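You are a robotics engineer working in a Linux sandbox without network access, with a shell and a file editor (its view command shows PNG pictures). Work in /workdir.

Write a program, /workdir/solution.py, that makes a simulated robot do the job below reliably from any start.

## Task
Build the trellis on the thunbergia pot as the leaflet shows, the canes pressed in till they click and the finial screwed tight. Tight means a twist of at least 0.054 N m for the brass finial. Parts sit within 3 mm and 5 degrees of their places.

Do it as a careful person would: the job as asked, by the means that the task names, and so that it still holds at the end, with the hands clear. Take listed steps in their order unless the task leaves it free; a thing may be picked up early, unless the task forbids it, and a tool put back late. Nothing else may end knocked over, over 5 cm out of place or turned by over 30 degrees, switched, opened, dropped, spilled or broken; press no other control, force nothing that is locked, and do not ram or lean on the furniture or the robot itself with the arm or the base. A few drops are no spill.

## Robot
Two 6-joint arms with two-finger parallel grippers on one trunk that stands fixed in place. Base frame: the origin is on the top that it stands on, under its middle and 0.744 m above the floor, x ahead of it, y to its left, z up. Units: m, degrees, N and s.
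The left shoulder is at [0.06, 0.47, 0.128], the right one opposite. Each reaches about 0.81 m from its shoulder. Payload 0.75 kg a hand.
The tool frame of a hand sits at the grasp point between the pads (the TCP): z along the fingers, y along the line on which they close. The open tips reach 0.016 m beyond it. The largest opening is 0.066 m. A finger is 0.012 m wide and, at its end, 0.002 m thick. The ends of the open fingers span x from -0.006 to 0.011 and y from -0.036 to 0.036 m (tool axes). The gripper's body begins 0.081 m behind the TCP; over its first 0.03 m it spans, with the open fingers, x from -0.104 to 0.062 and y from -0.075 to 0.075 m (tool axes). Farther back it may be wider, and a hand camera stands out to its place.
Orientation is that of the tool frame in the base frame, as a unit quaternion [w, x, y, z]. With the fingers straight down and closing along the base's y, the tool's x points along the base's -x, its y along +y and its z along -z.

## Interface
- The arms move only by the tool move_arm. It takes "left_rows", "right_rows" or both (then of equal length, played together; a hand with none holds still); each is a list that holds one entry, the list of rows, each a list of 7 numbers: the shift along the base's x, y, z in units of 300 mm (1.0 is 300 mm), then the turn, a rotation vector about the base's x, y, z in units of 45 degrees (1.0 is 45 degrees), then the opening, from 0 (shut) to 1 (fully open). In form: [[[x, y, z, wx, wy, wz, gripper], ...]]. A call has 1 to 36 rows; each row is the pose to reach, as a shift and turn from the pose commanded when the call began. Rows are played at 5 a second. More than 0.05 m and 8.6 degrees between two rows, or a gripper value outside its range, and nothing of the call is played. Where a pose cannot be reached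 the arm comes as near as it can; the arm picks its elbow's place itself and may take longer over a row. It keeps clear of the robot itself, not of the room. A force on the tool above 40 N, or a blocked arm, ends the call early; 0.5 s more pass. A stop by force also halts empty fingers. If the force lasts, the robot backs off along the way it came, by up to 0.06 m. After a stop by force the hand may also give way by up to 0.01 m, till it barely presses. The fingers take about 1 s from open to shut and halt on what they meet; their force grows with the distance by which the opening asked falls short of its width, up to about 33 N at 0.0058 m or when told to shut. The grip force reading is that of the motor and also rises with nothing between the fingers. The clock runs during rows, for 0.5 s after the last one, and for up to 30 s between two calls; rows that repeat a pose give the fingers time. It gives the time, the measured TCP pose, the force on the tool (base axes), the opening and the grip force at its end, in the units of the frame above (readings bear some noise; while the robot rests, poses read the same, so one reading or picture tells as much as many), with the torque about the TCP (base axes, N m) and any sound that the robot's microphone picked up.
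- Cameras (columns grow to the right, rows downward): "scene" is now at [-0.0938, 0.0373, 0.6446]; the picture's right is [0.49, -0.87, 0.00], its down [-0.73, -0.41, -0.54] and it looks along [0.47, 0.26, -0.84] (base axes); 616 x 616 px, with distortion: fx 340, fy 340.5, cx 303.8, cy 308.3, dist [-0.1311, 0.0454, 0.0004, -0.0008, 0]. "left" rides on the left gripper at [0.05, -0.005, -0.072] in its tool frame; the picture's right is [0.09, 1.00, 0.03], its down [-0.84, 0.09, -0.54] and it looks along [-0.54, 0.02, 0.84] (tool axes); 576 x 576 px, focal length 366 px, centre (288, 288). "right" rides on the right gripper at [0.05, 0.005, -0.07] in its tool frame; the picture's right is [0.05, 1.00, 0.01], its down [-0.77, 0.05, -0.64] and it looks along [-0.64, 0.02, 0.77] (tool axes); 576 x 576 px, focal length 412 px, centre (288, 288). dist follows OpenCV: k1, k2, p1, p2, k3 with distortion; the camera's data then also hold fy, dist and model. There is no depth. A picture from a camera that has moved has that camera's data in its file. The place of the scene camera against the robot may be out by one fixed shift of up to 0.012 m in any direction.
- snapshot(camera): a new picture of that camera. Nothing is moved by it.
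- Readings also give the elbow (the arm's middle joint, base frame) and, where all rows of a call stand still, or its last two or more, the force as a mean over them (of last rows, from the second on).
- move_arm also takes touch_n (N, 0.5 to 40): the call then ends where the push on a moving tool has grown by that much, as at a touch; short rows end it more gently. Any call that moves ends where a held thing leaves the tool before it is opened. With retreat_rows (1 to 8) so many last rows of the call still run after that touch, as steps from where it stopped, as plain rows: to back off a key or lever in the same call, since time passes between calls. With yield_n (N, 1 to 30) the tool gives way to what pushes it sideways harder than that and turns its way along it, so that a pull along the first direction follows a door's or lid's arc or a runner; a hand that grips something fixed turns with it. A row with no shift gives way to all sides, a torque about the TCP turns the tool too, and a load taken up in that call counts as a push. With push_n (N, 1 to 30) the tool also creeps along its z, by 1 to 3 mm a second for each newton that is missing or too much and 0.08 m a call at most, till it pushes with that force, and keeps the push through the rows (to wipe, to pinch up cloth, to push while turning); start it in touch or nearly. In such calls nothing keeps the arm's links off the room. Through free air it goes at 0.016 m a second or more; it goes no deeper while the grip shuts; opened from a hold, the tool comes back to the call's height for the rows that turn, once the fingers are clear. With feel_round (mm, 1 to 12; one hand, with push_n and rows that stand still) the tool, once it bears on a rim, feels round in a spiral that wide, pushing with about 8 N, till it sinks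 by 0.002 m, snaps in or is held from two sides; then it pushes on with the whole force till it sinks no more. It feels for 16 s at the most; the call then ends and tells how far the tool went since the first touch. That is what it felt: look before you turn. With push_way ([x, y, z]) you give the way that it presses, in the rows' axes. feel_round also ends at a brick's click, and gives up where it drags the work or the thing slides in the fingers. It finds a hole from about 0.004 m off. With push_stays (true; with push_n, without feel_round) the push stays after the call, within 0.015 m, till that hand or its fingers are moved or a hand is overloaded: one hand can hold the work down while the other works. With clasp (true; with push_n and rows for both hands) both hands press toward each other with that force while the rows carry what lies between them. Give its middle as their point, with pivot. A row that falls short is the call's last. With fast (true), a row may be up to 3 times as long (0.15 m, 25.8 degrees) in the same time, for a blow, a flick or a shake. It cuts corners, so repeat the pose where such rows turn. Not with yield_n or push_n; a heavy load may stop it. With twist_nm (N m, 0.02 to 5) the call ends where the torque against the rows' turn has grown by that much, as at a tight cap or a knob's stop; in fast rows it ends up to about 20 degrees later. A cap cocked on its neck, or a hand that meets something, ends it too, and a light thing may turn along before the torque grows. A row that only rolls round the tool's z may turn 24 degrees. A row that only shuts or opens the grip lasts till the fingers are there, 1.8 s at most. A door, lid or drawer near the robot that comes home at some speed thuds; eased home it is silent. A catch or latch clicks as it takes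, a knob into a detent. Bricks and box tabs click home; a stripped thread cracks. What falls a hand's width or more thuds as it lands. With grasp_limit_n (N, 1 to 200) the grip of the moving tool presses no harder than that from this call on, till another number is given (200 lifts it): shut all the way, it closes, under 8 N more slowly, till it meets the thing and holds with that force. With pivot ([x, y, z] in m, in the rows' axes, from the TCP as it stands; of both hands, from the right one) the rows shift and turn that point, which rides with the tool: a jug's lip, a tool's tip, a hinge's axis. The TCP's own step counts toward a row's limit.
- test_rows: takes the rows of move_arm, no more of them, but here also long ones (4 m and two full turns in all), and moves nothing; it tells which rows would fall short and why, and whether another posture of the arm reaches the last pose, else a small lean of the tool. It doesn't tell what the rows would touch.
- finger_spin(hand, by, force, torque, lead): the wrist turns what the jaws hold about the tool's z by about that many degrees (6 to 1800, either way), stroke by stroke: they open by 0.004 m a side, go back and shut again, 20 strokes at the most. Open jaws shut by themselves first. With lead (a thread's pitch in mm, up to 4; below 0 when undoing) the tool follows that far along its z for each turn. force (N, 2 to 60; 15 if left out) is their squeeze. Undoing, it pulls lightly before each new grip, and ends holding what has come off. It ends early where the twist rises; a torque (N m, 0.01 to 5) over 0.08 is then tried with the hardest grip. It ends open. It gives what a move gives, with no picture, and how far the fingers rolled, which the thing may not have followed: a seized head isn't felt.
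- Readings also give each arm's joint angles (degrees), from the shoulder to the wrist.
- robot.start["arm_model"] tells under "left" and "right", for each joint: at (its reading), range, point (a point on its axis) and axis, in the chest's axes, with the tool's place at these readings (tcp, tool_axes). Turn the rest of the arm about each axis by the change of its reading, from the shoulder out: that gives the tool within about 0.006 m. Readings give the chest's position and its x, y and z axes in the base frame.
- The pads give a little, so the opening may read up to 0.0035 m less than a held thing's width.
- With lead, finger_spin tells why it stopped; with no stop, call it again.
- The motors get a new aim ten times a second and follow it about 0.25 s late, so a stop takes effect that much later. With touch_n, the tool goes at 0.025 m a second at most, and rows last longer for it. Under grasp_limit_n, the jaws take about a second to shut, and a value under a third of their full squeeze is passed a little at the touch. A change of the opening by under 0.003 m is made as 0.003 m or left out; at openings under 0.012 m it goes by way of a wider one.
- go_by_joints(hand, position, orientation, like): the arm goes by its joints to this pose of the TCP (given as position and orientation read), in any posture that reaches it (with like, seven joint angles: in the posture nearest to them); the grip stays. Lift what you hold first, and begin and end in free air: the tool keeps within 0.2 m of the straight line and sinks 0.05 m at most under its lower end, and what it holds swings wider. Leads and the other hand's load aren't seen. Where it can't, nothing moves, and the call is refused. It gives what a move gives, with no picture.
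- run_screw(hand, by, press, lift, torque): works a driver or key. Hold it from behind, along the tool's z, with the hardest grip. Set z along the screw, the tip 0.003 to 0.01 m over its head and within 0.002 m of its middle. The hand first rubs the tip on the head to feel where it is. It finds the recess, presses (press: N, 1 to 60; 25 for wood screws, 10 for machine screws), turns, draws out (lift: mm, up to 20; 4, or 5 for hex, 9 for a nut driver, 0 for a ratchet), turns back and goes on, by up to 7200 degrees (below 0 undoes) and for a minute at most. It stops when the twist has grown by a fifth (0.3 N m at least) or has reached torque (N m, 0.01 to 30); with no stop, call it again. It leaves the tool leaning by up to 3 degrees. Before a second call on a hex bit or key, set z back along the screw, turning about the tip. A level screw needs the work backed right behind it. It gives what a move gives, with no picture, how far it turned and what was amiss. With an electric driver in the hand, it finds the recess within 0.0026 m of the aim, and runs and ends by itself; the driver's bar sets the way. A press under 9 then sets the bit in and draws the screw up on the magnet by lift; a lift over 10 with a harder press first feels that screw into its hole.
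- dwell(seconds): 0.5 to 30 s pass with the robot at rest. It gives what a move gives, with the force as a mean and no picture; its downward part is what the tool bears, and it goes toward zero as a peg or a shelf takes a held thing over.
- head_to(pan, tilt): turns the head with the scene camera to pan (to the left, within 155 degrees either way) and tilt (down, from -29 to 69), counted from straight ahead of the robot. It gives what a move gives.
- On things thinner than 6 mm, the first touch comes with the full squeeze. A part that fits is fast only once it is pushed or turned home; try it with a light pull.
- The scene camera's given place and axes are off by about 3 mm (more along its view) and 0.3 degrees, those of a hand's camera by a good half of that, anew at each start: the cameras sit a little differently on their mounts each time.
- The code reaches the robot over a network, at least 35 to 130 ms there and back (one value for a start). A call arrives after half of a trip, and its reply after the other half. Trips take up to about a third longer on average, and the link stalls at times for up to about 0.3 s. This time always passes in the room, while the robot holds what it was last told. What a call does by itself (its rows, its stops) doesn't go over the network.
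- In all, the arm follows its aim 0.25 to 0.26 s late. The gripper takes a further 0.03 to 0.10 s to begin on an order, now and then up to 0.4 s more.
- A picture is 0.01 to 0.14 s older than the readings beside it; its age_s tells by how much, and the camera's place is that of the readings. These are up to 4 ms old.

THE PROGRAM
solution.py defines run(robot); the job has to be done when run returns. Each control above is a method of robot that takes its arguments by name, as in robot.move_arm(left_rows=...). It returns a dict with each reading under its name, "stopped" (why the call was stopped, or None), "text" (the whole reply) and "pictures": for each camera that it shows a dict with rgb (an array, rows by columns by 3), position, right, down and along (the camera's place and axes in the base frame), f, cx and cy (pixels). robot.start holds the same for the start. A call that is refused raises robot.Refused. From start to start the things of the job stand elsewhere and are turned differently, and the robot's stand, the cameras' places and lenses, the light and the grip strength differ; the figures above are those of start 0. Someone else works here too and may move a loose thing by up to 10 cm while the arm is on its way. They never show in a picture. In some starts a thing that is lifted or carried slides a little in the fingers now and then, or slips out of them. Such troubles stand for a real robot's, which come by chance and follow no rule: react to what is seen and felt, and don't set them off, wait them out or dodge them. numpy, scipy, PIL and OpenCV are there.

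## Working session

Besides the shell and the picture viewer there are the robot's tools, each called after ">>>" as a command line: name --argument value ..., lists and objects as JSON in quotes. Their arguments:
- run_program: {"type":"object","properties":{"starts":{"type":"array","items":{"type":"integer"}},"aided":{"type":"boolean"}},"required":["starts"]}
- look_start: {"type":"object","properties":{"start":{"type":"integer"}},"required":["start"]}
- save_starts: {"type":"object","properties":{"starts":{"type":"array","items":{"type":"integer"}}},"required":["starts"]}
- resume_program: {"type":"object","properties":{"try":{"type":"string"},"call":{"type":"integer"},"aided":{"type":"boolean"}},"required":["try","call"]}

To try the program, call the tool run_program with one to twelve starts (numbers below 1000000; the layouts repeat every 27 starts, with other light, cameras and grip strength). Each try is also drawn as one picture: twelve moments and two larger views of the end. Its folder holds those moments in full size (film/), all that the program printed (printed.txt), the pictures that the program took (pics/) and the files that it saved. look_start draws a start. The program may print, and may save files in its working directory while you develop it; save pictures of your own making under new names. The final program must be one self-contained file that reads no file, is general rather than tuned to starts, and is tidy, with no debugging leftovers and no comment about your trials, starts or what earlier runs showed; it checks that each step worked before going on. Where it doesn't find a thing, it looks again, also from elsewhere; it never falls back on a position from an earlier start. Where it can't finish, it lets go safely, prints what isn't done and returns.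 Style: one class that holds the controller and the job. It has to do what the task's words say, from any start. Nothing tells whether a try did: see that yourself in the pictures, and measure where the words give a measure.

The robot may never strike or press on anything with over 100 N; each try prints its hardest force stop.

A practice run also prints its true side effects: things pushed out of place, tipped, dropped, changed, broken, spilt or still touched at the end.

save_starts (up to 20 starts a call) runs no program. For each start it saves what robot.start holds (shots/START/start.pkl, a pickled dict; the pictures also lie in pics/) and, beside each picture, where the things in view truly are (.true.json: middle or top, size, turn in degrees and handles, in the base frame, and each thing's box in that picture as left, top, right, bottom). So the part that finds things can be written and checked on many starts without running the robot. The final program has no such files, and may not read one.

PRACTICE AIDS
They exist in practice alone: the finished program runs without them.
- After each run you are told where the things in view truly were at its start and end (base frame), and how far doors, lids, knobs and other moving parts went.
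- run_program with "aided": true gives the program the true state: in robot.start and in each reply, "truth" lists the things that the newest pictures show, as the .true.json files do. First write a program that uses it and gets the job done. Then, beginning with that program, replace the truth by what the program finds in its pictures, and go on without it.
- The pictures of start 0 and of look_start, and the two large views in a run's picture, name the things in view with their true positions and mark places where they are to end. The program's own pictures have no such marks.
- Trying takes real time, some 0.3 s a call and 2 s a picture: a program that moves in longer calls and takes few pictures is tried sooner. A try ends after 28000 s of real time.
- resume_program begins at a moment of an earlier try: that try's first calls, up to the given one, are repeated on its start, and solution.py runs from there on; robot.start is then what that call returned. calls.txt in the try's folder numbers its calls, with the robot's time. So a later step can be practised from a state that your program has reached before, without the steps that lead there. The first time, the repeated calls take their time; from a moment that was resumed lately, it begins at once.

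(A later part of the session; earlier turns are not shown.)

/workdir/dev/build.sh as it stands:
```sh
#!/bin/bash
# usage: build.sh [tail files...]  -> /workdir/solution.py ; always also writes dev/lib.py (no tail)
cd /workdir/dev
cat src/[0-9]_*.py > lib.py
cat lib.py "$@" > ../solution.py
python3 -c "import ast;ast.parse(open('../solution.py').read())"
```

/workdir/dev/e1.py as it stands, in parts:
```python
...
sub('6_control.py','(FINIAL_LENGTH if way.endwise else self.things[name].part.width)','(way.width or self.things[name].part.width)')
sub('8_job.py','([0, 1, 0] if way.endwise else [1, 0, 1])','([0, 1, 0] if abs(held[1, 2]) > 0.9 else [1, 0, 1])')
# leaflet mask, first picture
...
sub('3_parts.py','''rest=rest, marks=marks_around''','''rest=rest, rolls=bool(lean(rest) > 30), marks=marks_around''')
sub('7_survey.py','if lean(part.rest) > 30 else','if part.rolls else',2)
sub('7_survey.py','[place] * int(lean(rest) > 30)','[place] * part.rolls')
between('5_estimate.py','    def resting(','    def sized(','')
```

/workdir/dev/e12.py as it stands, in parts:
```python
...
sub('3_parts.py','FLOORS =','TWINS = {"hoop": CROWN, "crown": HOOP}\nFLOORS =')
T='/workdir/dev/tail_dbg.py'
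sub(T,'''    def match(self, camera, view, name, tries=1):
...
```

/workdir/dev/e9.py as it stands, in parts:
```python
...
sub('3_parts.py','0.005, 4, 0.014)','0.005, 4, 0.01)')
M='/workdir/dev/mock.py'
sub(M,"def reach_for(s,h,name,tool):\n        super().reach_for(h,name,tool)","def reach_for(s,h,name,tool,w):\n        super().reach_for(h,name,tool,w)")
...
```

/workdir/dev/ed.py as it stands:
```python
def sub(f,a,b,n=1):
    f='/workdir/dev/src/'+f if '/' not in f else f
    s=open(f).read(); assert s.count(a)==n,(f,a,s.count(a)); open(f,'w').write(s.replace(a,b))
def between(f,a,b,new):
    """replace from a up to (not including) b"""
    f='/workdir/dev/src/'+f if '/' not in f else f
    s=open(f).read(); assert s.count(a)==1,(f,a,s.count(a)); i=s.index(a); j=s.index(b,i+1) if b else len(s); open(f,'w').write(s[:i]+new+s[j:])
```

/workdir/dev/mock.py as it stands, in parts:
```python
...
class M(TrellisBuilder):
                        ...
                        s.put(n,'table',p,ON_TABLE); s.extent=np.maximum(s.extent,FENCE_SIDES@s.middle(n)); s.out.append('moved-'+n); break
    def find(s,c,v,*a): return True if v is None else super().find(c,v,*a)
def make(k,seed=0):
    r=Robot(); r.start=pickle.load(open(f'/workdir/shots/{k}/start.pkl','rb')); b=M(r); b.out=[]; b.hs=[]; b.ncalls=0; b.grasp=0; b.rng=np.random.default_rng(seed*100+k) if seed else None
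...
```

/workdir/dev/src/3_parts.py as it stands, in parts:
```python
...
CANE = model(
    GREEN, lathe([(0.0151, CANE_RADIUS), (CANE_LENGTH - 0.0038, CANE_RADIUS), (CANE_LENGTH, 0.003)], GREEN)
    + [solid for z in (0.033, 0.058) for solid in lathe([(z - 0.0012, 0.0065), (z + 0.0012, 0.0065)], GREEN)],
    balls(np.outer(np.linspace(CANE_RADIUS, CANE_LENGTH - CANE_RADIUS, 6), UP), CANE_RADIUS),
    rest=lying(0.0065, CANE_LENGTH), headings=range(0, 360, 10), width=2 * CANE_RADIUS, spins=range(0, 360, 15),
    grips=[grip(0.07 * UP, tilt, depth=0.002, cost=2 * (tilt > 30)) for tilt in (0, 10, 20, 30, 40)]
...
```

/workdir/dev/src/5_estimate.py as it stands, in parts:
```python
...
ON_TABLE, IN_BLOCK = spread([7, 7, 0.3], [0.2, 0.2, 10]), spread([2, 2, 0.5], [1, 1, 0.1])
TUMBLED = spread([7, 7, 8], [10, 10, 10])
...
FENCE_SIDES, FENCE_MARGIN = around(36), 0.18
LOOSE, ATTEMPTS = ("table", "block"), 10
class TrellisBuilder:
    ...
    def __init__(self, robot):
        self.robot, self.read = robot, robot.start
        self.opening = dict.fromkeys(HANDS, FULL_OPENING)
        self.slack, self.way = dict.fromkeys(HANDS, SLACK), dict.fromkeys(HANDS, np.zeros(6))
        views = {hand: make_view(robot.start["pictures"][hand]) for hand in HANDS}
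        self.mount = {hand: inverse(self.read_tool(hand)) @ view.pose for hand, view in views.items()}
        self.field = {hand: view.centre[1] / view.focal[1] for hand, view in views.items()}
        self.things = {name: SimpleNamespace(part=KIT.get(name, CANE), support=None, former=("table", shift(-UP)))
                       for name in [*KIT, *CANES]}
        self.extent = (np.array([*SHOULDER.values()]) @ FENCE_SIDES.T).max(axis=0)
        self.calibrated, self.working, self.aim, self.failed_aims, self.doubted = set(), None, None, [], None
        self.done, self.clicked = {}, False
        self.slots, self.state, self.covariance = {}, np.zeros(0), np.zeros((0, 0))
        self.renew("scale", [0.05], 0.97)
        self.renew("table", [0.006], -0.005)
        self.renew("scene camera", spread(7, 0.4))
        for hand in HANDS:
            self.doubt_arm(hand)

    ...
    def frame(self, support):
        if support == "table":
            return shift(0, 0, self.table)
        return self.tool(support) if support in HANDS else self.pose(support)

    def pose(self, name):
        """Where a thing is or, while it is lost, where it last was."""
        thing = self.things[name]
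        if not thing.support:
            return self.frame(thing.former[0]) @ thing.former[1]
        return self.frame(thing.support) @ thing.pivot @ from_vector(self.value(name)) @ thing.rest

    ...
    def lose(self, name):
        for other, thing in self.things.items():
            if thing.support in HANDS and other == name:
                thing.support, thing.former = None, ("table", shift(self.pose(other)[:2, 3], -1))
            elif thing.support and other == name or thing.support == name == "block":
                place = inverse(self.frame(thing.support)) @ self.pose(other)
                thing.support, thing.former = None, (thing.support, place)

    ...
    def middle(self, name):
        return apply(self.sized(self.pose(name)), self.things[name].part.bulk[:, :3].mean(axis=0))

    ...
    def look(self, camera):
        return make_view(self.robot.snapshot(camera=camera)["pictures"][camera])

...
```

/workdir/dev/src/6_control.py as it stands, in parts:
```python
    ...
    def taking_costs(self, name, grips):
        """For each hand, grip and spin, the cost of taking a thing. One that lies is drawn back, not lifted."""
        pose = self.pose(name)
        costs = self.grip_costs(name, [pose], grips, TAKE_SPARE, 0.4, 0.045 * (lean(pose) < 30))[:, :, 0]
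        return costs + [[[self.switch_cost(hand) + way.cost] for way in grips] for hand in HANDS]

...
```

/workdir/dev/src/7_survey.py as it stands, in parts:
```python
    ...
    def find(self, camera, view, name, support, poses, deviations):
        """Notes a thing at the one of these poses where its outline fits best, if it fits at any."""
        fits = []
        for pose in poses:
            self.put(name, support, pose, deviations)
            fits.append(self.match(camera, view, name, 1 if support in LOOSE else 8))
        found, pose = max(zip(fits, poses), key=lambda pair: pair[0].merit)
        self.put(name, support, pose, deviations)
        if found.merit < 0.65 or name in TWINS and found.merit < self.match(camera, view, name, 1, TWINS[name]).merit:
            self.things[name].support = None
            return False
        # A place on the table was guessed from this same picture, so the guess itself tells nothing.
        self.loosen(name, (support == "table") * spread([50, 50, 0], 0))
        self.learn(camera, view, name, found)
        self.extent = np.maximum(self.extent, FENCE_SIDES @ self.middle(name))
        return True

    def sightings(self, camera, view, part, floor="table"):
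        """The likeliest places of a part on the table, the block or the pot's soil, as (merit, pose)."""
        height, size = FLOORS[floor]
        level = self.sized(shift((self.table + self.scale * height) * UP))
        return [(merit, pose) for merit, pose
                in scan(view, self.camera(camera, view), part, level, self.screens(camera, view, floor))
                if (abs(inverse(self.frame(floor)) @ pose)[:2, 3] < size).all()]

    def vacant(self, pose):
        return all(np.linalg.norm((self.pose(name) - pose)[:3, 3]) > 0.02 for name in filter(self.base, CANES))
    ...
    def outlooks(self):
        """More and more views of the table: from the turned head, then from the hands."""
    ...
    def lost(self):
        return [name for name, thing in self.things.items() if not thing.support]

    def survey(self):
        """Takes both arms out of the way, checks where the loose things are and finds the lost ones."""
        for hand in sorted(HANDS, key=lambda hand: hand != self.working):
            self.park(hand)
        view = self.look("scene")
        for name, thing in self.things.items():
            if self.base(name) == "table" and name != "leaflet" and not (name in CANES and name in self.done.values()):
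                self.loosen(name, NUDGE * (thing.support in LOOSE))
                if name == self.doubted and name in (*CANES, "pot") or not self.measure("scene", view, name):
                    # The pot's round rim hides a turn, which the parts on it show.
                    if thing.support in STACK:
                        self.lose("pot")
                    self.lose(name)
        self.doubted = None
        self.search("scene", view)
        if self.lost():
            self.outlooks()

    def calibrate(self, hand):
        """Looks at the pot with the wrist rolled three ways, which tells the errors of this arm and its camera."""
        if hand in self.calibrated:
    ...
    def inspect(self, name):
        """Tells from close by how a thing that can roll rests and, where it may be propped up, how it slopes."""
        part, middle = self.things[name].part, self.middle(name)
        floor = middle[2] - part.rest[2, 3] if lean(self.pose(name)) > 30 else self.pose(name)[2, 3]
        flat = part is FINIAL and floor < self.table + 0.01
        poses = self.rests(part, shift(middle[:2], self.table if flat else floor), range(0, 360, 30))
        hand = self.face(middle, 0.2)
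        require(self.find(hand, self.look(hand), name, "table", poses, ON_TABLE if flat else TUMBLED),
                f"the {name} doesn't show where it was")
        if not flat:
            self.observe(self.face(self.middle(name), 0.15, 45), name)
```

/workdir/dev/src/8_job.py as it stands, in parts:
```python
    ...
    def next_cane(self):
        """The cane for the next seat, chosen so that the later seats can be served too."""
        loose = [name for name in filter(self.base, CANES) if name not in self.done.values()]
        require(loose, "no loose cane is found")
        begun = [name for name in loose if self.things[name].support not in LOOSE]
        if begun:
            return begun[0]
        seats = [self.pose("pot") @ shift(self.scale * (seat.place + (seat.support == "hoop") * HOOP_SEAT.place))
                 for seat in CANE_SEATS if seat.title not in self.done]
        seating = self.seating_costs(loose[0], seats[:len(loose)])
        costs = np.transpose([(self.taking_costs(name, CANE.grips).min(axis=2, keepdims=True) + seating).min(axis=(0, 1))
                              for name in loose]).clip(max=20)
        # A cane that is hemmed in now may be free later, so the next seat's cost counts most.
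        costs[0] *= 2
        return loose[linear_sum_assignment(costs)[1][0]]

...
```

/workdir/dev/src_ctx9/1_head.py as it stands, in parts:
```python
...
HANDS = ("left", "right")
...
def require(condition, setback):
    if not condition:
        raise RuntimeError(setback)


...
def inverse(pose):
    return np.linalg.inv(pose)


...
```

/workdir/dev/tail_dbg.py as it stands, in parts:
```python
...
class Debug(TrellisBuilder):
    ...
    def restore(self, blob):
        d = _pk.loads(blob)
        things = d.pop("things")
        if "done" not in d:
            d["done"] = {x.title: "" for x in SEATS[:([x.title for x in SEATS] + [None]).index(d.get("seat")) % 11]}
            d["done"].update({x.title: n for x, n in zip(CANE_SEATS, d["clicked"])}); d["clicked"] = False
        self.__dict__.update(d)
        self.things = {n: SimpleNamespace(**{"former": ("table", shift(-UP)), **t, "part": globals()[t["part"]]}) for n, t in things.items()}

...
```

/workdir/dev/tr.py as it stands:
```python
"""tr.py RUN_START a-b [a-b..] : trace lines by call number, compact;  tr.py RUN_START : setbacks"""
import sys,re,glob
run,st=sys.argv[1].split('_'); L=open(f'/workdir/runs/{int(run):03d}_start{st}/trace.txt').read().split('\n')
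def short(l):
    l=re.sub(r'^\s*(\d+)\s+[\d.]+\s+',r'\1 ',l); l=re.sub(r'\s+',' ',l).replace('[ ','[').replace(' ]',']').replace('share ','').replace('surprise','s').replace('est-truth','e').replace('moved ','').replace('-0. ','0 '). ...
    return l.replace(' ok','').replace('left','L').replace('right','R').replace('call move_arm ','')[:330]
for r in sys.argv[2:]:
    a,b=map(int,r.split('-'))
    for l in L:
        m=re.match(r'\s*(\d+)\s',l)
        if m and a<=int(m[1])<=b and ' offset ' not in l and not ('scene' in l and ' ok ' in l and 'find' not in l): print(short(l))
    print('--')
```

```bash
cd /workdir/dev; cat > e2.py <<'E'
from ed import *
between('8_job.py','        begun = [name for name in loose','        seats = [self.pose("pot")','''        begun = [name for name in loose if self.things[name].support not in LOOSE]
        fallen = [name for name in loose if self.things[name].support == "table"
                  and np.isfinite(self.taking_costs(name, CANE.grips + CANE.rescues)).any()]
        if begun or fallen:
            return (begun + fallen)[0]
''')
sub('7_survey.py','''        self.extent = np.maximum(self.extent, FENCE_SIDES @ self.middle(name))
''','''        if camera in HANDS or not self.things[name].part.rolls:
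            self.extent = np.maximum(self.extent, FENCE_SIDES @ self.middle(name))
''')
sub('7_survey.py','''                if (abs(inverse(self.frame(floor)) @ pose)[:2, 3] < size).all()]
''','''                if (abs(inverse(self.frame(floor)) @ pose)[:2, 3] < size).all()
                and all(kind is not part or np.hypot(*pose[:2, 3] - place) > 0.025 for kind, place in self.mirages)]
''')
sub('7_survey.py','''        if self.lost():
            self.outlooks()
''','''        if self.lost():
            self.outlooks()
        if self.lost():
            self.mirages.clear()
''')
sub('7_survey.py','''        require(self.find(hand, self.look(hand), name, "table", poses, ON_TABLE if flat else TUMBLED),
                f"the {name} doesn't show where it was")
''','''        if not self.find(hand, self.look(hand), name, "table", poses, ON_TABLE if flat else TUMBLED):
            self.mirages.append((part, middle[:2]))
            raise RuntimeError(f"the {name} doesn't show where it was")
''')
sub('5_estimate.py','''        self.done, self.clicked = {}, False
''','''        self.done, self.clicked, self.mirages = {}, False, []
''')
sub('/workdir/dev/tail_dbg.py','''        self.__dict__.update(d)
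''','''        self.__dict__.update({"mirages": [], **d})
''')
E
python3 e2.py; ./build.sh tail_dbg.py; export OMP_NUM_THREADS=1; (python3 mock.py "range(0,27,4)" > mk0.txt 2>&1 &  python3 mock.py "range(2,27,4)" > mk1.txt 2>&1; wait); cut -c1-220 mk0.txt mk1.txt
```

```text
numpy/_core/fromnumeric.py:3860: RuntimeWarning: Mean of empty slice.
  return _methods._mean(a, axis=axis, dtype=dtype,
numpy/_core/_methods.py:144: RuntimeWarning: invalid value encountered in scalar divide
  ret = ret.dtype.type(ret / rcount)
0 ith the first cane in the pot: the pot isn't found 8s over nan/0
4 ith the first cane in the pot: the pot isn't found 7s over nan/17
8 ith the first cane in the pot: the pot isn't found 7s over nan/2
12 ith the first cane in the pot: the pot isn't found 7s over nan/1
16 ith the first cane in the pot: the pot isn't found 8s over nan/197
20 ith the first cane in the pot: the pot isn't found 7s over nan/4
24 ith the first cane in the pot: the pot isn't found 7s over nan/21
numpy/_core/fromnumeric.py:3860: RuntimeWarning: Mean of empty slice.
  return _methods._mean(a, axis=axis, dtype=dtype,
numpy/_core/_methods.py:144: RuntimeWarning: invalid value encountered in scalar divide
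  ret = ret.dtype.type(ret / rcount)
2 ith the first cane in the pot: the pot isn't found 7s over nan/6
6 ith the first cane in the pot: the pot isn't found 7s over nan/6
10 ith the first cane in the pot: the pot isn't found 7s over nan/2
14 ith the first cane in the pot: the pot isn't found 7s over nan/31
18 ith the first cane in the pot: the pot isn't found 7s over nan/3
22 ith the first cane in the pot: the pot isn't found 8s over nan/0
26 ith the first cane in the pot: the pot isn't found 7s over nan/1
```

```bash
cd /workdir/dev; python3 - <<'E'
from ed import *
sub('/workdir/dev/mock.py','''    def find(s,c,v,*a): return True if v is None else super().find(c,v,*a)
''','''    def lose(s,n): pass
    def find(s,c,v,*a):
        if v is None: s.extent=np.maximum(s.extent,FENCE_SIDES@s.middle(a[0])); return True
        return super().find(c,v,*a)
''')
E
export OMP_NUM_THREADS=1; (python3 mock.py "range(0,27,2)" > mk0.txt 2>&1 &  python3 mock.py "range(1,27,2)" > mk1.txt 2>&1; wait); cut -c1-170 mk0.txt mk1.txt
```

```text
0 LLLLLLLLLLfi102:L12(2.5)>12(0.6) fi-50:L40(2.5)>50(0.5) fi-0:L0(0.9) arc84 36s over 61/268
2 LLLLLLLLLLfi-90:R0(2.4)>0(0.5) fi-50:L40(2.6)>50(0.5) fi-0:L0(1.1) arc84 37s over 36/117
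4 LLRLLLLLLLfi-60:R30(2.4)>60(1.1) fi-0:L0(1.1) arc84 28s over 42/151
6 LLLLLLLLLLfi-60:L30(2.6)>60(0.4) fi-0:L0(1.0) arc84 26s over 49/122
8 LLLLLLLLLLfi-80:R10(2.9)>80(2.3) fi-0:L0(0.7) arc84 28s over 38/82
10 LLLLLLLLLLfi72:L18(2.8)>72(1.9) fi-0:L0(1.0) arc84 29s over 42/123
12 RRRRLRRRRLfi-50:R40(2.7)>50(0.4) fi-35:R35(0.8) arc84 29s over 46/122
14 LLRRLLL[ROUTE 3 at 24/25] RRLfi-60:R30(3.0)>60(0.8) fi-5:L5(2.0) arc84 30s over 43/149
16 LLLRLLLLRLfi72:L18(2.5)>72(0.9) fi-0:L0(1.4) arc84 29s over 46/171
18 LLLLLLLLLLfi-80:L10(2.4)>80(0.6) fi-0:L0(1.0) arc84 29s over 46/98
20 LLLLLLLLLLfi-50:L50(0.8)>50(0.3) fi-30:L30(1.1) arc84 27s over 41/196
22 LLLLLLLLLLfi92:L2(2.5)>92(0.9) fi-25:L25(0.8) arc84 27s over 34/99
24 LLLLLLLLLLfi-80:R10(2.4)>80(0.7) fi-35:L35(1.1) arc84 29s over 63/207
26 LLLLLLLLLLfi-70:L20(2.8)>70(1.3) fi-0:L0(1.1) arc84 28s over 32/119
1 LLLLLLLLLLfi-80:L10(2.6)>80(0.6) fi-0:L0(0.9) arc84 28s over 40/124
3 LLLLLLLLLLfi-70:R20(2.4)>70(1.6) fi-10:L10(1.6) arc84 26s over 41/163
5 ca:R20(0.1)>20(2.2) pR20 LLRLRLLRLfi-60:R30(3.0)>60(0.6) fi-25:L25(1.0) arc84 29s over 41/237
7 RLLRLRLLRLfi-60:R30(2.4)>60(0.5) fi-25:L25(0.8) arc84 29s over 62/250
9 LLLRLRL[ROUTE 1 at 65/66] RRLfi-70:R20(2.5)>70(0.4) fi-30:L30(0.8) arc84 30s over 66/225
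11 LLLLLLLLLLfi-50:L40(3.6)>50(0.5) fi-0:L0(0.8) arc84 28s over 47/420
13 LLLLLLLLLLfi-70:L20(2.4)>70(0.4) fi-0:L0(0.8) arc84 28s over 34/104
15 RLLRLRLLRLfi-60:L30(3.2)>60(0.4) fi-0:L0(1.9) arc84 31s over 42/147
17 LLLLLLLLLLfi-70:R20(2.8)>70(1.7) fi-0:L0(1.0) arc84 27s over 48/116
19 LLRRLRRRRLfi82:R8(2.5)>82(0.8) fi-20:L20(1.1) arc84 31s over 54/208
21 LLLLLLLLLLfi-70:L20(2.3)>70(0.4) fi-30:L30(1.0) arc84 28s over 46/131
23 RLLRLRLRRLfi-50:R40(2.5)>50(0.6) fi-25:L25(1.0) arc84 33s over 40/273
25 LLLLLLLLLLfi-60:L30(3.4)>60(0.6) fi-0:L0(0.9) arc84 29s over 37/92
```

```bash
cd /workdir/dev; ./build.sh tail_dbg.py
```

```text
(no output)
```

>>> run_program --starts '[77,78,79,80,81,82,83,84,85,86,87,88]' --aided true

```text
start 77: the program ran to its end; ended at 1329 s after 781 calls; force stops 0; side effects: none; picture: runs/035_start77/film.png
truly, at the start (base frame, m): thunbergia pot middle [0.261, 0.058, 0.091], turned -102.0 degrees; trellis hoop middle [0.249, 0.26, 0.013], turned -3.0 degrees; trellis crown middle [0.423, 0.36, 0.03], turned 20.0 degrees; trellis cane middle [0.137, -0.091, 0.047], turned -120.0 degrees; trellis cane middle [0.197, -0.094, 0.047], turned -4.0 degrees; trellis cane middle [0.256, -0.096, 0.047], turned 22.0 degrees; trellis cane middle [0.316, -0.099, 0.047], turned -63.0 degrees; trellis cane middle [0.134, -0.151, 0.047], turned -75.0 degrees; trellis cane middle [0.194, -0.153, 0.047], turned -73.0 degrees; trellis cane middle [0.254, -0.156, 0.047], turned -138.0 degrees; trellis cane middle [0.314, -0.158, 0.047], turned -155.0 degrees; brass finial middle [0.356, -0.22, 0.01], turned 125.0 degrees; cane block middle [0.225, -0.125, 0.008], turned -92.0 degrees
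truly, at the end (base frame, m): thunbergia pot middle [0.262, 0.059, 0.091], turned -107.0 degrees; trellis hoop middle [0.262, 0.059, 0.161], turned -107.0 degrees; trellis crown middle [0.262, 0.059, 0.269], turned -108.0 degrees; trellis cane middle [0.322, 0.091, 0.114], turned 152.0 degrees; trellis cane middle [0.23, 0.119, 0.114], turned 9.0 degrees; trellis cane middle [0.231, 0.119, 0.205], turned 33.0 degrees; trellis cane middle [0.294, 0.0, 0.114], turned -157.0 degrees; trellis cane middle [0.322, 0.091, 0.205], turned -79.0 degrees; trellis cane middle [0.203, 0.027, 0.114], turned -58.0 degrees; trellis cane middle [0.202, 0.028, 0.205], turned -58.0 degrees; trellis cane middle [0.294, 0.0, 0.205], turned -36.0 degrees; brass finial middle [0.262, 0.059, 0.31], turned -106.0 degrees; cane block middle [0.226, -0.123, 0.008], turned -93.0 degrees
781 The trellis is built.

start 78: the program ran to its end; ended at 1620 s after 949 calls; force stops 0; side effects: none; picture: runs/035_start78/film.png
truly, at the start (base frame, m): thunbergia pot middle [0.382, 0.081, 0.08], turned -165.0 degrees; trellis hoop middle [0.249, 0.24, 0.007], turned 43.0 degrees; trellis crown middle [0.435, 0.443, 0.023], turned -50.0 degrees; trellis cane middle [0.118, 0.159, 0.039], turned 84.0 degrees; trellis cane middle [0.145, 0.11, 0.039], turned 1.0 degrees; trellis cane middle [0.171, 0.061, 0.039], turned 164.0 degrees; trellis cane middle [0.198, 0.012, 0.039], turned -126.0 degrees; trellis cane middle [0.069, 0.132, 0.039], turned -27.0 degrees; trellis cane middle [0.096, 0.083, 0.039], turned -18.0 degrees; trellis cane middle [0.122, 0.034, 0.039], turned -161.0 degrees; trellis cane middle [0.149, -0.015, 0.039], turned 72.0 degrees; brass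 finial middle [0.326, -0.108, 0.004], turned -4.0 degrees; cane block middle [0.134, 0.072, 0.003], turned -152.0 degrees
truly, at the end (base frame, m): thunbergia pot middle [0.383, 0.084, 0.08], turned -178.0 degrees; trellis hoop middle [0.383, 0.084, 0.145], turned 91.0 degrees; trellis crown middle [0.383, 0.084, 0.246], turned 91.0 degrees; trellis cane middle [0.429, 0.041, 0.186], turned 118.0 degrees; trellis cane middle [0.337, 0.128, 0.101], turned 61.0 degrees; trellis cane middle [0.34, 0.038, 0.101], turned 3.0 degrees; trellis cane middle [0.426, 0.131, 0.101], turned -155.0 degrees; trellis cane middle [0.339, 0.039, 0.186], turned -86.0 degrees; trellis cane middle [0.337, 0.128, 0.186], turned 5.0 degrees; trellis cane middle [0.427, 0.13, 0.186], turned 123.0 degrees; brass finial middle [0.383, 0.084, 0.285], turned 20.0 degrees
161 Setback with the hoop on the canes: the hoop doesn't show where it was
949 The trellis is built.

start 79: the program ran to its end; ended at 1285 s after 767 calls; force stops 0; side effects: none; picture: runs/035_start79/film.png
truly, at the start (base frame, m): thunbergia pot middle [0.209, 0.295, 0.086], turned -167.0 degrees; trellis hoop middle [0.38, 0.48, 0.011], turned 131.0 degrees; trellis crown middle [0.527, 0.332, 0.028], turned 82.0 degrees; trellis cane middle [0.051, 0.195, 0.044], turned 54.0 degrees; trellis cane middle [0.094, 0.157, 0.044], turned 0.0 degrees; trellis cane middle [0.136, 0.118, 0.044], turned -112.0 degrees; trellis cane middle [0.179, 0.079, 0.044], turned -168.0 degrees; trellis cane middle [0.012, 0.153, 0.044], turned -75.0 degrees; trellis cane middle [0.055, 0.114, 0.044], turned -170.0 degrees; trellis cane middle [0.097, 0.075, 0.044], turned 128.0 degrees; trellis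 cane middle [0.14, 0.036, 0.044], turned 143.0 degrees; brass finial middle [0.142, -0.075, 0.008], turned 148.0 degrees; cane block middle [0.096, 0.116, 0.007], turned -132.0 degrees; leaflet middle [0.701, 0.19, 0.132], turned -133.0 degrees
truly, at the end (base frame, m): thunbergia pot middle [0.204, 0.302, 0.086], turned -171.0 degrees; trellis hoop middle [0.204, 0.302, 0.154], turned 98.0 degrees; trellis crown middle [0.204, 0.302, 0.258], turned 8.0 degrees; trellis cane middle [0.151, 0.341, 0.196], turned 61.0 degrees; trellis cane middle [0.256, 0.263, 0.196], turned 7.0 degrees; trellis cane middle [0.243, 0.355, 0.196], turned -103.0 degrees; trellis cane middle [0.151, 0.341, 0.108], turned 152.0 degrees; trellis cane middle [0.165, 0.25, 0.196], turned -65.0 degrees; trellis cane middle [0.165, 0.249, 0.108], turned -131.0 degrees; trellis cane middle [0.256, 0.263, 0.108], turned 106.0 degrees; brass finial middle [0.204, 0.302, 0.298], turned 64.0 degrees
767 The trellis is built.

start 80: the program ran to its end; ended at 1073 s after 599 calls; force stops 0; side effects: none; picture: runs/035_start80/film.png
truly, at the start (base frame, m): thunbergia pot middle [0.21, 0.322, 0.091], turned -116.0 degrees; trellis hoop middle [0.504, 0.506, 0.014], turned 39.0 degrees; trellis crown middle [0.43, 0.249, 0.031], turned 118.0 degrees; trellis cane middle [0.125, 0.104, 0.048], turned 107.0 degrees; trellis cane middle [0.161, 0.056, 0.048], turned -103.0 degrees; trellis cane middle [0.198, 0.009, 0.048], turned 20.0 degrees; trellis cane middle [0.234, -0.038, 0.048], turned -120.0 degrees; trellis cane middle [0.078, 0.067, 0.048], turned -47.0 degrees; trellis cane middle [0.114, 0.02, 0.048], turned 163.0 degrees; trellis cane middle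 [0.15, -0.027, 0.048], turned 157.0 degrees; trellis cane middle [0.187, -0.074, 0.048], turned 73.0 degrees; brass finial middle [0.337, 0.085, 0.011], turned 153.0 degrees
truly, at the end (base frame, m): thunbergia pot middle [0.208, 0.326, 0.091], turned -125.0 degrees; trellis hoop middle [0.208, 0.326, 0.161], turned -36.0 degrees; trellis crown middle [0.208, 0.326, 0.269], turned 54.0 degrees; trellis cane middle [0.196, 0.393, 0.114], turned 177.0 degrees; trellis cane middle [0.274, 0.338, 0.114], turned -4.0 degrees; trellis cane middle [0.274, 0.337, 0.205], turned 89.0 degrees; trellis cane middle [0.141, 0.315, 0.205], turned -59.0 degrees; trellis cane middle [0.141, 0.315, 0.114], turned -22.0 degrees; trellis cane middle [0.219, 0.26, 0.114], turned -159.0 degrees; trellis cane middle [0.197, 0.393, 0.205], turned 136.0 degrees; trellis cane middle [0.219, 0.26, 0.205], turned 58.0 degrees; brass finial middle [0.208, 0.326, 0.31], turned 89.0 degrees
599 The trellis is built.

start 81: the program ran to its end; ended at 1190 s after 666 calls; force stops 0; side effects: none; picture: runs/035_start81/film.png
truly, at the start (base frame, m): thunbergia pot middle [0.242, 0.285, 0.088], turned -156.0 degrees; trellis hoop middle [0.448, 0.457, 0.012], turned -132.0 degrees; trellis crown middle [0.608, 0.329, 0.028], turned 143.0 degrees; trellis cane middle [0.125, 0.148, 0.045], turned 84.0 degrees; trellis cane middle [0.16, 0.1, 0.045], turned -147.0 degrees; trellis cane middle [0.194, 0.052, 0.045], turned 93.0 degrees; trellis cane middle [0.229, 0.005, 0.045], turned 106.0 degrees; trellis cane middle [0.078, 0.113, 0.045], turned -50.0 degrees; trellis cane middle [0.112, 0.065, 0.045], turned -164.0 degrees; trellis cane middle [0.147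, 0.018, 0.045], turned 132.0 degrees; trellis cane middle [0.181, -0.03, 0.045], turned 164.0 degrees; brass finial middle [0.075, 0.318, 0.008], turned 59.0 degrees
truly, at the end (base frame, m): thunbergia pot middle [0.24, 0.289, 0.088], turned -154.0 degrees; trellis hoop middle [0.24, 0.29, 0.157], turned -155.0 degrees; trellis crown middle [0.24, 0.29, 0.263], turned 114.0 degrees; trellis cane middle [0.177, 0.312, 0.2], turned 80.0 degrees; trellis cane middle [0.177, 0.312, 0.11], turned -76.0 degrees; trellis cane middle [0.302, 0.267, 0.2], turned 149.0 degrees; trellis cane middle [0.217, 0.227, 0.11], turned -163.0 degrees; trellis cane middle [0.217, 0.227, 0.2], turned 18.0 degrees; trellis cane middle [0.262, 0.352, 0.11], turned -52.0 degrees; trellis cane middle [0.262, 0.352, 0.2], turned -96.0 degrees; brass finial middle [0.24, 0.29, 0.304], turned 154.0 degrees
666 The trellis is built.

start 82: the program ran to its end; ended at 1219 s after 712 calls; force stops 0; side effects: none; picture: runs/035_start82/film.png
truly, at the start (base frame, m): thunbergia pot middle [0.241, 0.204, 0.082], turned -136.0 degrees; trellis hoop middle [0.335, 0.441, 0.007], turned 116.0 degrees; trellis crown middle [0.529, 0.362, 0.023], turned 59.0 degrees; trellis cane middle [0.039, 0.209, 0.039], turned -44.0 degrees; trellis cane middle [0.077, 0.165, 0.039], turned -36.0 degrees; trellis cane middle [0.114, 0.121, 0.039], turned -1.0 degrees; trellis cane middle [0.152, 0.077, 0.039], turned -37.0 degrees; trellis cane middle [-0.005, 0.172, 0.039], turned -107.0 degrees; trellis cane middle [0.033, 0.127, 0.039], turned -179.0 degrees; trellis cane middle [0.07, 0.083, 0.039], turned 35.0 degrees; trellis cane middle [0.108, 0.039, 0.039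], turned -18.0 degrees; brass finial middle [0.143, -0.068, 0.003], turned -106.0 degrees
truly, at the end (base frame, m): thunbergia pot middle [0.238, 0.208, 0.082], turned -142.0 degrees; trellis hoop middle [0.238, 0.208, 0.15], turned 37.0 degrees; trellis crown middle [0.238, 0.208, 0.254], turned 36.0 degrees; trellis cane middle [0.23, 0.143, 0.104], turned -37.0 degrees; trellis cane middle [0.173, 0.216, 0.104], turned 47.0 degrees; trellis cane middle [0.174, 0.217, 0.192], turned 2.0 degrees; trellis cane middle [0.229, 0.143, 0.192], turned -111.0 degrees; trellis cane middle [0.248, 0.273, 0.192], turned -87.0 degrees; trellis cane middle [0.303, 0.199, 0.192], turned 34.0 degrees; trellis cane middle [0.303, 0.2, 0.104], turned -11.0 degrees; brass finial middle [0.238, 0.208, 0.294], turned -127.0 degrees
712 The trellis is built.

start 83: the program ran to its end; ended at 1271 s after 729 calls; force stops 0; side effects: none; picture: runs/035_start83/film.png
truly, at the start (base frame, m): thunbergia pot middle [0.209, 0.33, 0.087], turned 155.0 degrees; trellis hoop middle [0.354, 0.124, 0.01], turned 22.0 degrees; trellis crown middle [0.515, 0.324, 0.027], turned -154.0 degrees; trellis cane middle [0.082, 0.241, 0.044], turned -92.0 degrees; trellis cane middle [0.119, 0.195, 0.044], turned -142.0 degrees; trellis cane middle [0.156, 0.15, 0.044], turned -13.0 degrees; trellis cane middle [0.194, 0.105, 0.044], turned 170.0 degrees; trellis cane middle [0.036, 0.203, 0.044], turned -64.0 degrees; trellis cane middle [0.074, 0.158, 0.044], turned -44.0 degrees; trellis cane middle [0.111, 0.113, 0.044], turned 144.0 degrees; trellis cane middle [0.148, 0.067, 0.044], turned 106.0 degrees; brass finial middle [0.334, -0.013, 0.007],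 turned 24.0 degrees; cane block middle [0.115, 0.154, 0.006], turned -141.0 degrees
truly, at the end (base frame, m): thunbergia pot middle [0.206, 0.333, 0.087], turned 153.0 degrees; trellis hoop middle [0.207, 0.334, 0.156], turned 63.0 degrees; trellis crown middle [0.207, 0.334, 0.262], turned 153.0 degrees; trellis cane middle [0.227, 0.271, 0.199], turned -72.0 degrees; trellis cane middle [0.186, 0.397, 0.199], turned -143.0 degrees; trellis cane middle [0.227, 0.27, 0.109], turned -39.0 degrees; trellis cane middle [0.269, 0.354, 0.109], turned -169.0 degrees; trellis cane middle [0.27, 0.354, 0.199], turned -58.0 degrees; trellis cane middle [0.143, 0.313, 0.199], turned -50.0 degrees; trellis cane middle [0.143, 0.313, 0.109], turned 147.0 degrees; trellis cane middle [0.186, 0.397, 0.109], turned 78.0 degrees; brass finial middle [0.207, 0.334, 0.302], turned -166.0 degrees
729 The trellis is built.

start 84: the program ran to its end; ended at 1245 s after 723 calls; force stops 0; side effects: none; picture: runs/035_start84/film.png
truly, at the start (base frame, m): thunbergia pot middle [0.355, 0.155, 0.087], turned 23.0 degrees; trellis hoop middle [0.429, 0.469, 0.012], turned 152.0 degrees; trellis crown middle [0.553, 0.273, 0.028], turned 160.0 degrees; trellis cane middle [0.044, 0.164, 0.044], turned -120.0 degrees; trellis cane middle [0.084, 0.122, 0.044], turned -8.0 degrees; trellis cane middle [0.124, 0.08, 0.044], turned 14.0 degrees; trellis cane middle [0.163, 0.038, 0.044], turned 138.0 degrees; trellis cane middle [0.002, 0.124, 0.044], turned 93.0 degrees; trellis cane middle [0.042, 0.082, 0.044], turned 119.0 degrees; trellis cane middle [0.082, 0.04, 0.044], turned 46.0 degrees; trellis cane middle [0.122, -0.002, 0.044], turned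 -94.0 degrees; brass finial middle [0.145, -0.103, 0.008], turned 14.0 degrees
truly, at the end (base frame, m): thunbergia pot middle [0.353, 0.157, 0.087], turned 22.0 degrees; trellis hoop middle [0.353, 0.157, 0.154], turned 22.0 degrees; trellis crown middle [0.353, 0.157, 0.259], turned 111.0 degrees; trellis cane middle [0.379, 0.217, 0.197], turned -31.0 degrees; trellis cane middle [0.413, 0.131, 0.197], turned 109.0 degrees; trellis cane middle [0.328, 0.097, 0.109], turned -37.0 degrees; trellis cane middle [0.327, 0.097, 0.197], turned 148.0 degrees; trellis cane middle [0.293, 0.183, 0.197], turned 162.0 degrees; trellis cane middle [0.292, 0.182, 0.109], turned 23.0 degrees; trellis cane middle [0.413, 0.132, 0.109], turned -120.0 degrees; brass finial middle [0.353, 0.157, 0.299], turned 88.0 degrees
723 The trellis is built.

start 85: the program ran to its end; ended at 1139 s after 646 calls; force stops 0; side effects: none; picture: runs/035_start85/film.png
truly, at the start (base frame, m): thunbergia pot middle [0.194, 0.167, 0.091], turned 7.0 degrees; trellis hoop middle [0.362, 0.401, 0.014], turned -14.0 degrees; trellis crown middle [0.501, 0.171, 0.031], turned 136.0 degrees; trellis cane middle [0.136, 0.02, 0.048], turned -144.0 degrees; trellis cane middle [0.178, -0.022, 0.048], turned 23.0 degrees; trellis cane middle [0.219, -0.063, 0.048], turned 72.0 degrees; trellis cane middle [0.261, -0.105, 0.048], turned -17.0 degrees; trellis cane middle [0.094, -0.022, 0.048], turned -33.0 degrees; trellis cane middle [0.136, -0.063, 0.048], turned 34.0 degrees; trellis cane middle [0.178, -0.105, 0.048], turned -101.0 degrees; trellis cane middle [0.22, -0.146, 0.048], turned 160.0 degrees; brass finial middle [0.041, -0.141, 0.011], turned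 -1.0 degrees; cane block middle [0.178, -0.063, 0.009], turned -135.0 degrees; leaflet middle [0.697, 0.093, 0.139], turned -131.0 degrees
truly, at the end (base frame, m): thunbergia pot middle [0.194, 0.17, 0.091], turned 7.0 degrees; trellis hoop middle [0.194, 0.17, 0.16], turned -84.0 degrees; trellis crown middle [0.194, 0.17, 0.266], turned 95.0 degrees; trellis cane middle [0.235, 0.222, 0.113], turned -93.0 degrees; trellis cane middle [0.152, 0.117, 0.113], turned -15.0 degrees; trellis cane middle [0.236, 0.221, 0.203], turned 93.0 degrees; trellis cane middle [0.245, 0.128, 0.203], turned -41.0 degrees; trellis cane middle [0.141, 0.211, 0.113], turned -26.0 degrees; trellis cane middle [0.246, 0.128, 0.113], turned -140.0 degrees; trellis cane middle [0.142, 0.212, 0.203], turned -65.0 degrees; trellis cane middle [0.152, 0.118, 0.203], turned -101.0 degrees; brass finial middle [0.194, 0.17, 0.307], turned 123.0 degrees
646 The trellis is built.

start 86: the program ran to its end; ended at 1491 s after 888 calls; force stops 0; side effects: none; picture: runs/035_start86/film.png
truly, at the start (base frame, m): thunbergia pot middle [0.273, 0.061, 0.083], turned -82.0 degrees; trellis hoop middle [0.208, 0.344, 0.006], turned -87.0 degrees; trellis crown middle [0.393, 0.347, 0.023], turned 55.0 degrees; trellis cane middle [0.122, -0.15, 0.04], turned 166.0 degrees; trellis cane middle [0.181, -0.142, 0.04], turned -25.0 degrees; trellis cane middle [0.24, -0.134, 0.04], turned 40.0 degrees; trellis cane middle [0.298, -0.126, 0.04], turned 89.0 degrees; trellis cane middle [0.13, -0.208, 0.04], turned -155.0 degrees; trellis cane middle [0.189, -0.2, 0.04], turned -50.0 degrees; trellis cane middle [0.247, -0.192, 0.04], turned -35.0 degrees;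 trellis cane middle [0.306, -0.185, 0.04], turned 122.0 degrees; brass finial middle [0.39, -0.187, 0.003], turned 180.0 degrees; cane block middle [0.214, -0.167, 0.002], turned -82.0 degrees
truly, at the end (base frame, m): thunbergia pot middle [0.275, 0.064, 0.083], turned -94.0 degrees; trellis hoop middle [0.275, 0.064, 0.153], turned 176.0 degrees; trellis crown middle [0.275, 0.064, 0.259], turned 85.0 degrees; trellis cane middle [0.325, 0.108, 0.106], turned 96.0 degrees; trellis cane middle [0.231, 0.114, 0.106], turned 19.0 degrees; trellis cane middle [0.318, 0.013, 0.196], turned 36.0 degrees; trellis cane middle [0.224, 0.02, 0.106], turned 159.0 degrees; trellis cane middle [0.326, 0.108, 0.196], turned -145.0 degrees; trellis cane middle [0.224, 0.02, 0.196], turned -147.0 degrees; trellis cane middle [0.319, 0.014, 0.106], turned -104.0 degrees; trellis cane middle [0.231, 0.115, 0.196], turned -179.0 degrees; brass finial middle [0.275, 0.064, 0.3], turned -23.0 degrees; cane block middle [0.213, -0.166, 0.002], turned -83.0 degrees
888 The trellis is built.

start 87: the program ran to its end; ended at 1109 s after 647 calls; force stops 0; side effects: none; picture: runs/035_start87/film.png
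truly, at the start (base frame, m): thunbergia pot middle [0.296, 0.15, 0.08], turned 43.0 degrees; trellis hoop middle [0.338, 0.493, 0.008], turned 22.0 degrees; trellis crown middle [0.546, 0.273, 0.024], turned -117.0 degrees; trellis cane middle [0.153, 0.12, 0.04], turned -14.0 degrees; trellis cane middle [0.187, 0.076, 0.04], turned -175.0 degrees; trellis cane middle [0.22, 0.032, 0.04], turned 86.0 degrees; trellis cane middle [0.254, -0.012, 0.04], turned 133.0 degrees; trellis cane middle [0.109, 0.086, 0.04], turned 139.0 degrees; trellis cane middle [0.143, 0.042, 0.04], turned -25.0 degrees; trellis cane middle [0.177, -0.002, 0.04], turned -120.0 degrees; trellis cane middle [0.21, -0.045, 0.04], turned 180.0 degrees; brass finial middle [0.101, 0.287, 0.005], turned -15.0 degrees; cane block middle [0.182, 0.037, 0.004], turned -142.0 degrees
truly, at the end (base frame, m): thunbergia pot middle [0.292, 0.156, 0.08], turned 39.0 degrees; trellis hoop middle [0.292, 0.156, 0.145], turned -51.0 degrees; trellis crown middle [0.292, 0.156, 0.245], turned -142.0 degrees; trellis cane middle [0.299, 0.219, 0.186], turned -7.0 degrees; trellis cane middle [0.285, 0.094, 0.186], turned -176.0 degrees; trellis cane middle [0.298, 0.219, 0.101], turned 49.0 degrees; trellis cane middle [0.354, 0.149, 0.186], turned 121.0 degrees; trellis cane middle [0.285, 0.094, 0.101], turned 44.0 degrees; trellis cane middle [0.229, 0.163, 0.101], turned -16.0 degrees; trellis cane middle [0.354, 0.15, 0.101], turned -129.0 degrees; trellis cane middle [0.229, 0.163, 0.186], turned -140.0 degrees; brass finial middle [0.292, 0.156, 0.283], turned 178.0 degrees
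647 The trellis is built.

start 88: the program ran to its end; ended at 1356 s after 776 calls; force stops 0; side effects: none; picture: runs/035_start88/film.png
truly, at the start (base frame, m): thunbergia pot middle [0.255, 0.043, 0.084], turned -95.0 degrees; trellis hoop middle [0.022, 0.267, 0.011], turned -9.0 degrees; trellis crown middle [0.247, 0.352, 0.027], turned -10.0 degrees; trellis cane middle [0.057, -0.164, 0.043], turned 138.0 degrees; trellis cane middle [0.113, -0.156, 0.043], turned 19.0 degrees; trellis cane middle [0.169, -0.148, 0.043], turned 169.0 degrees; trellis cane middle [0.224, -0.14, 0.043], turned 44.0 degrees; trellis cane middle [0.065, -0.22, 0.043], turned -71.0 degrees; trellis cane middle [0.121, -0.212, 0.043], turned 91.0 degrees; trellis cane middle [0.177, -0.204, 0.043], turned -96.0 degrees; trellis cane middle [0.233, -0.195, 0.043], turned 133.0 degrees; brass finial middle [0.328, -0.082, 0.008], turned -56.0 degrees; cane block middle [0.145, -0.18, 0.007], turned -82.0 degrees
truly, at the end (base frame, m): thunbergia pot middle [0.256, 0.041, 0.084], turned -94.0 degrees; trellis hoop middle [0.256, 0.041, 0.15], turned 175.0 degrees; trellis crown middle [0.256, 0.041, 0.252], turned 175.0 degrees; trellis cane middle [0.305, 0.082, 0.192], turned 137.0 degrees; trellis cane middle [0.304, 0.083, 0.106], turned -43.0 degrees; trellis cane middle [0.215, 0.09, 0.106], turned -169.0 degrees; trellis cane middle [0.215, 0.09, 0.192], turned 99.0 degrees; trellis cane middle [0.297, -0.008, 0.192], turned -1.0 degrees; trellis cane middle [0.207, 0.0, 0.106], turned -113.0 degrees; trellis cane middle [0.207, 0.0, 0.192], turned 68.0 degrees; brass finial middle [0.256, 0.041, 0.291], turned 70.0 degrees; cane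 block middle [0.144, -0.18, 0.007], turned -82.0 degrees; leaflet middle [0.5, 0.423, 0.119], turned -92.0 degrees
776 The trellis is built.
```

```bash
cd /workdir/dev; cp -r src src_run035; for s in 78 86 80 82; do echo == $s; python3 tr.py 35_$s 0-2000 | grep STROKE | tail -4 | cut -c1-150;  python3 tr.py 35_$s 0-2000 | grep -c STROKE; done; cat mv.py; for s in 77 78 79 80 81 82 83 84 85 86 87 88; do python3 tr.py 35_$s 0-45 | grep " [LR] pot" | awk '{printf "%s %s, ", $3, $5}'; echo; done
```

```text
== 78
891 STROKE most 10 of 9 : -1 2 1 2 6 9 9 11 strayed [-0.7 -0.9 0.5]
912 STROKE most 10 of 9 : 3 1 1 0 3 0 7 7 3 strayed [-1.6 -0.6 0.4]
931 STROKE most 10 of 9 : 2 2 1 0 5 5 13 strayed [0.3 1.2 0.7]
943 STROKE most 10 of 9 : 13 strayed [0.9 0.8 0.5]
22
== 86
836 STROKE most 11 of 10 : -3 3 2 1 5 2 4 6 2 1 strayed [0 -0.6 -0.1]
853 STROKE most 11 of 10 : 0 1 -3 -1 3 -2 0 -2 4 3 strayed [0.6 -0.4 -0.2]
871 STROKE most 10 of 10 : 2 0 4 7 6 17 strayed [0.6 0.6 -0]
883 STROKE most 11 of 10 : 21 strayed [0.4 0.5 -0.1]
23
== 80
523 STROKE most 10 of 20 : 3 3 5 2 -2 1 -2 1 3 3 -2 2 1 7 4 5 3 1 3 2 strayed [-0.1 0.1 -0.5]
549 STROKE most 10 of 20 : 3 -3 2 -1 6 0 2 0 0 3 3 1 4 -3 3 -1 1 2 4 1 strayed [0.5 0.3 -0.1]
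581 STROKE most 10 of 20 : 3 3 3 2 5 2 1 5 6 2 5 6 9 24 strayed [-0.3 -0.3 -0.2]
594 STROKE most 10 of 20 : 28 strayed [-0.3 0.6 -0.2]
10
== 82
625 STROKE most 10 of 20 : 0 -2 2 3 1 3 2 3 0 2 6 2 1 4 3 1 4 3 -1 2 strayed [0.3 1 0.1]
657 STROKE most 10 of 20 : 2 1 1 5 3 1 3 1 2 1 2 3 -2 0 1 0 2 6 1 4 strayed [0.6 1.6 0.5]
693 STROKE most 10 of 20 : 2 2 0 1 -3 3 3 5 2 0 4 0 1 5 4 9 16 strayed [-0.5 0 0.2]
707 STROKE most 10 of 20 : 24 strayed [0.5 0.2 -0.2]
12
"""mv.py RUN_START [names]: when things truly moved"""
import sys,pickle,numpy as np
run,st=sys.argv[1].split('_'); L=pickle.load(open(f'/workdir/runs/{int(run):03d}_start{st}/log.pkl','rb')); last={}
for e in L:
    for t in e[4] or []:
        if any(k in t['name'] for k in sys.argv[2:] or ('pot','block','leaflet')):
            v=np.r_[np.array(t['centre'])*1e3,t.get('yaw',t.get('turn',0)),t['tilt']].round().astype(int); c=pickle.loads(e[5])['calls']
            if t['name'] in last and abs(v-last[t['name']][0]).max()>1: print(t['name'],'calls %d-%d v%d'%(last[t['name']][1],c,e[0]),v-last[t['name']][0]); last[t['name']]=[v,c]
            last.setdefault(t['name'],[v,c])[1]=c
R 0.91, R 0.96, R 0.83/0.83/0.83, L 0.94, L 0.95, L 0.91, L 0.91, L 0.91, 
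R 0.91, R 0.90, R 0.81/0.80/0.80, L 0.89/0.90, L 0.96, L 0.85/0.85/0.85, L 0.95, L 0.94, 
R 0.87/0.87, R 0.84/0.84/0.84, R 0.84/0.84/0.84, L 0.97, L 0.96, L 0.97, L 0.96, L 0.95, 
R 0.83/0.86, R 0.84/0.84/0.83, R 0.85/0.84/0.84, L 0.95, L 0.83/0.84/0.84, L 0.97, L 0.93, L 0.91, L 0.95, 
R 0.91, R 0.85/0.84/0.86, R 0.86/0.86/0.86, L 0.96, L 0.87/0.87, L 0.93, L 0.94, L 0.95, L 0.96, 
R 0.93, R 0.83/0.85/0.84, R 0.90/0.88, L 0.97, L 0.95, L 0.98, L 0.93, L 0.96, 
R 0.87/0.87, R 0.81/0.80/0.81, R 0.84/0.84/0.85, L 0.95, L 0.80/0.81/0.82, L 0.90, L 0.90, L 0.89/0.89, L 0.86/0.86, 
R 0.97, R 0.88/0.87, R 0.88/0.89, L 0.97, L 0.98, L 0.83/0.84/0.84, L 0.97, L 0.94, 
R 0.86/0.89, R 0.96, R 0.83/0.84/0.84, L 0.94, L 0.85/0.87, L 0.94, L 0.93, L 0.97, 
R 0.84/0.85/0.86, R 0.94, R 0.81/0.82/0.82, L 0.98, L 0.89/0.89, L 0.94, R 0.95, R 0.92, 
R 0.93, R 0.92, R 0.84/0.86/0.86, L 0.97, L 0.96, L 0.94, L 0.94, L 0.89/0.89, 
R 0.93, R 0.93, R 0.83/0.82/0.83, L 0.97, L 0.97, L 0.94, R 0.91, R 0.92, 
```

```bash
cd /workdir/dev; for s in 78 86 80; do python3 mv.py 35_$s pot | awk '{printf "%s %s%s%s%s%s%s; ", $4,$6" ",$7" ",$8" ",$9" ",$10" ",$11}'; echo; done; grep -l -i "crack" /workdir/runs/*/trace.txt; grep -h -o "heard: [a-z ,]*" /workdir/runs/03[0-5]*/trace.txt | sort | uniq -c;  python3 tr.py 35_78 0-2000 | grep STROKE | cut -c1-110
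```

```text
916-934 [ 1 3 0 -9 0]; 934-947 [ 0 0 0 -4 0]; 
313-323 [0 2 0 0 0] ; 857-874 [ 1 1 0 -4 0]; 874-887 [ 1 0 0 -8 0]; 
92-101 [-2 2 1 0 0] ; 553-585 [ 1 2 -1 -3 0]; 585-598 [-1 0 0 -6 0] ; 
    362 heard: snap 
      2 heard: thud 
      1 heard: thud, thud 
435 STROKE most inf of 7 : 0 -5 -4 2 -1 -1 -1 strayed [1.4 0.7 -0.6]
472 STROKE most 7 of 9 : 3 0 0 2 0 3 1 2 4 strayed [0 -1.1 0.7]
498 STROKE most 8 of 9 : 4 -1 2 1 4 7 10 strayed [-1.6 -0.1 1]
525 STROKE most 9 of 9 : 2 0 2 3 -1 6 3 7 6 strayed [-1.5 -0.4 1]
557 STROKE most 10 of 9 : 6 1 3 8 6 7 11 strayed [-3 0.3 1]
572 STROKE most 10 of 9 : 1 2 2 -1 2 2 0 2 3 strayed [0.1 1.2 0.8]
595 STROKE most 10 of 9 : -1 2 1 0 2 2 5 3 6 strayed [-1.2 -0.2 0.6]
618 STROKE most 10 of 9 : 0 -4 -1 -2 0 3 6 6 2 strayed [-1.1 -1.2 1.4]
670 STROKE most 10 of 9 : -4 4 2 3 1 2 5 6 6 strayed [-1.4 -0.7 0.8]
688 STROKE most 10 of 9 : -2 -1 -1 -1 -2 1 -3 6 5 strayed [-0.5 0.5 0.8]
709 STROKE most 10 of 9 : -2 3 -1 -1 2 1 1 3 8 strayed [-1.8 -1.2 0.8]
744 STROKE most 10 of 9 : 1 1 2 1 3 5 6 5 7 strayed [0.4 0.8 0.5]
766 STROKE most 10 of 9 : 2 5 3 -2 1 4 4 8 6 strayed [-0.4 0.5 1]
781 STROKE most 10 of 9 : -3 -2 5 0 2 4 6 6 1 strayed [-0.3 -0.1 0.6]
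802 STROKE most 10 of 9 : 1 4 -2 1 3 5 3 7 3 strayed [-1.8 -1.7 0.6]
818 STROKE most 10 of 9 : 2 4 -1 3 0 2 3 -2 -1 strayed [-1 -1.2 0.9]
833 STROKE most 10 of 9 : 3 0 -2 5 0 -3 -2 3 4 strayed [-0.9 -0.8 0.8]
859 STROKE most 10 of 9 : 0 0 -2 2 -2 5 6 10 strayed [-1.2 -1.2 0.6]
891 STROKE most 10 of 9 : -1 2 1 2 6 9 9 11 strayed [-0.7 -0.9 0.5]
912 STROKE most 10 of 9 : 3 1 1 0 3 0 7 7 3 strayed [-1.6 -0.6 0.4]
931 STROKE most 10 of 9 : 2 2 1 0 5 5 13 strayed [0.3 1.2 0.7]
943 STROKE most 10 of 9 : 13 strayed [0.9 0.8 0.5]
```

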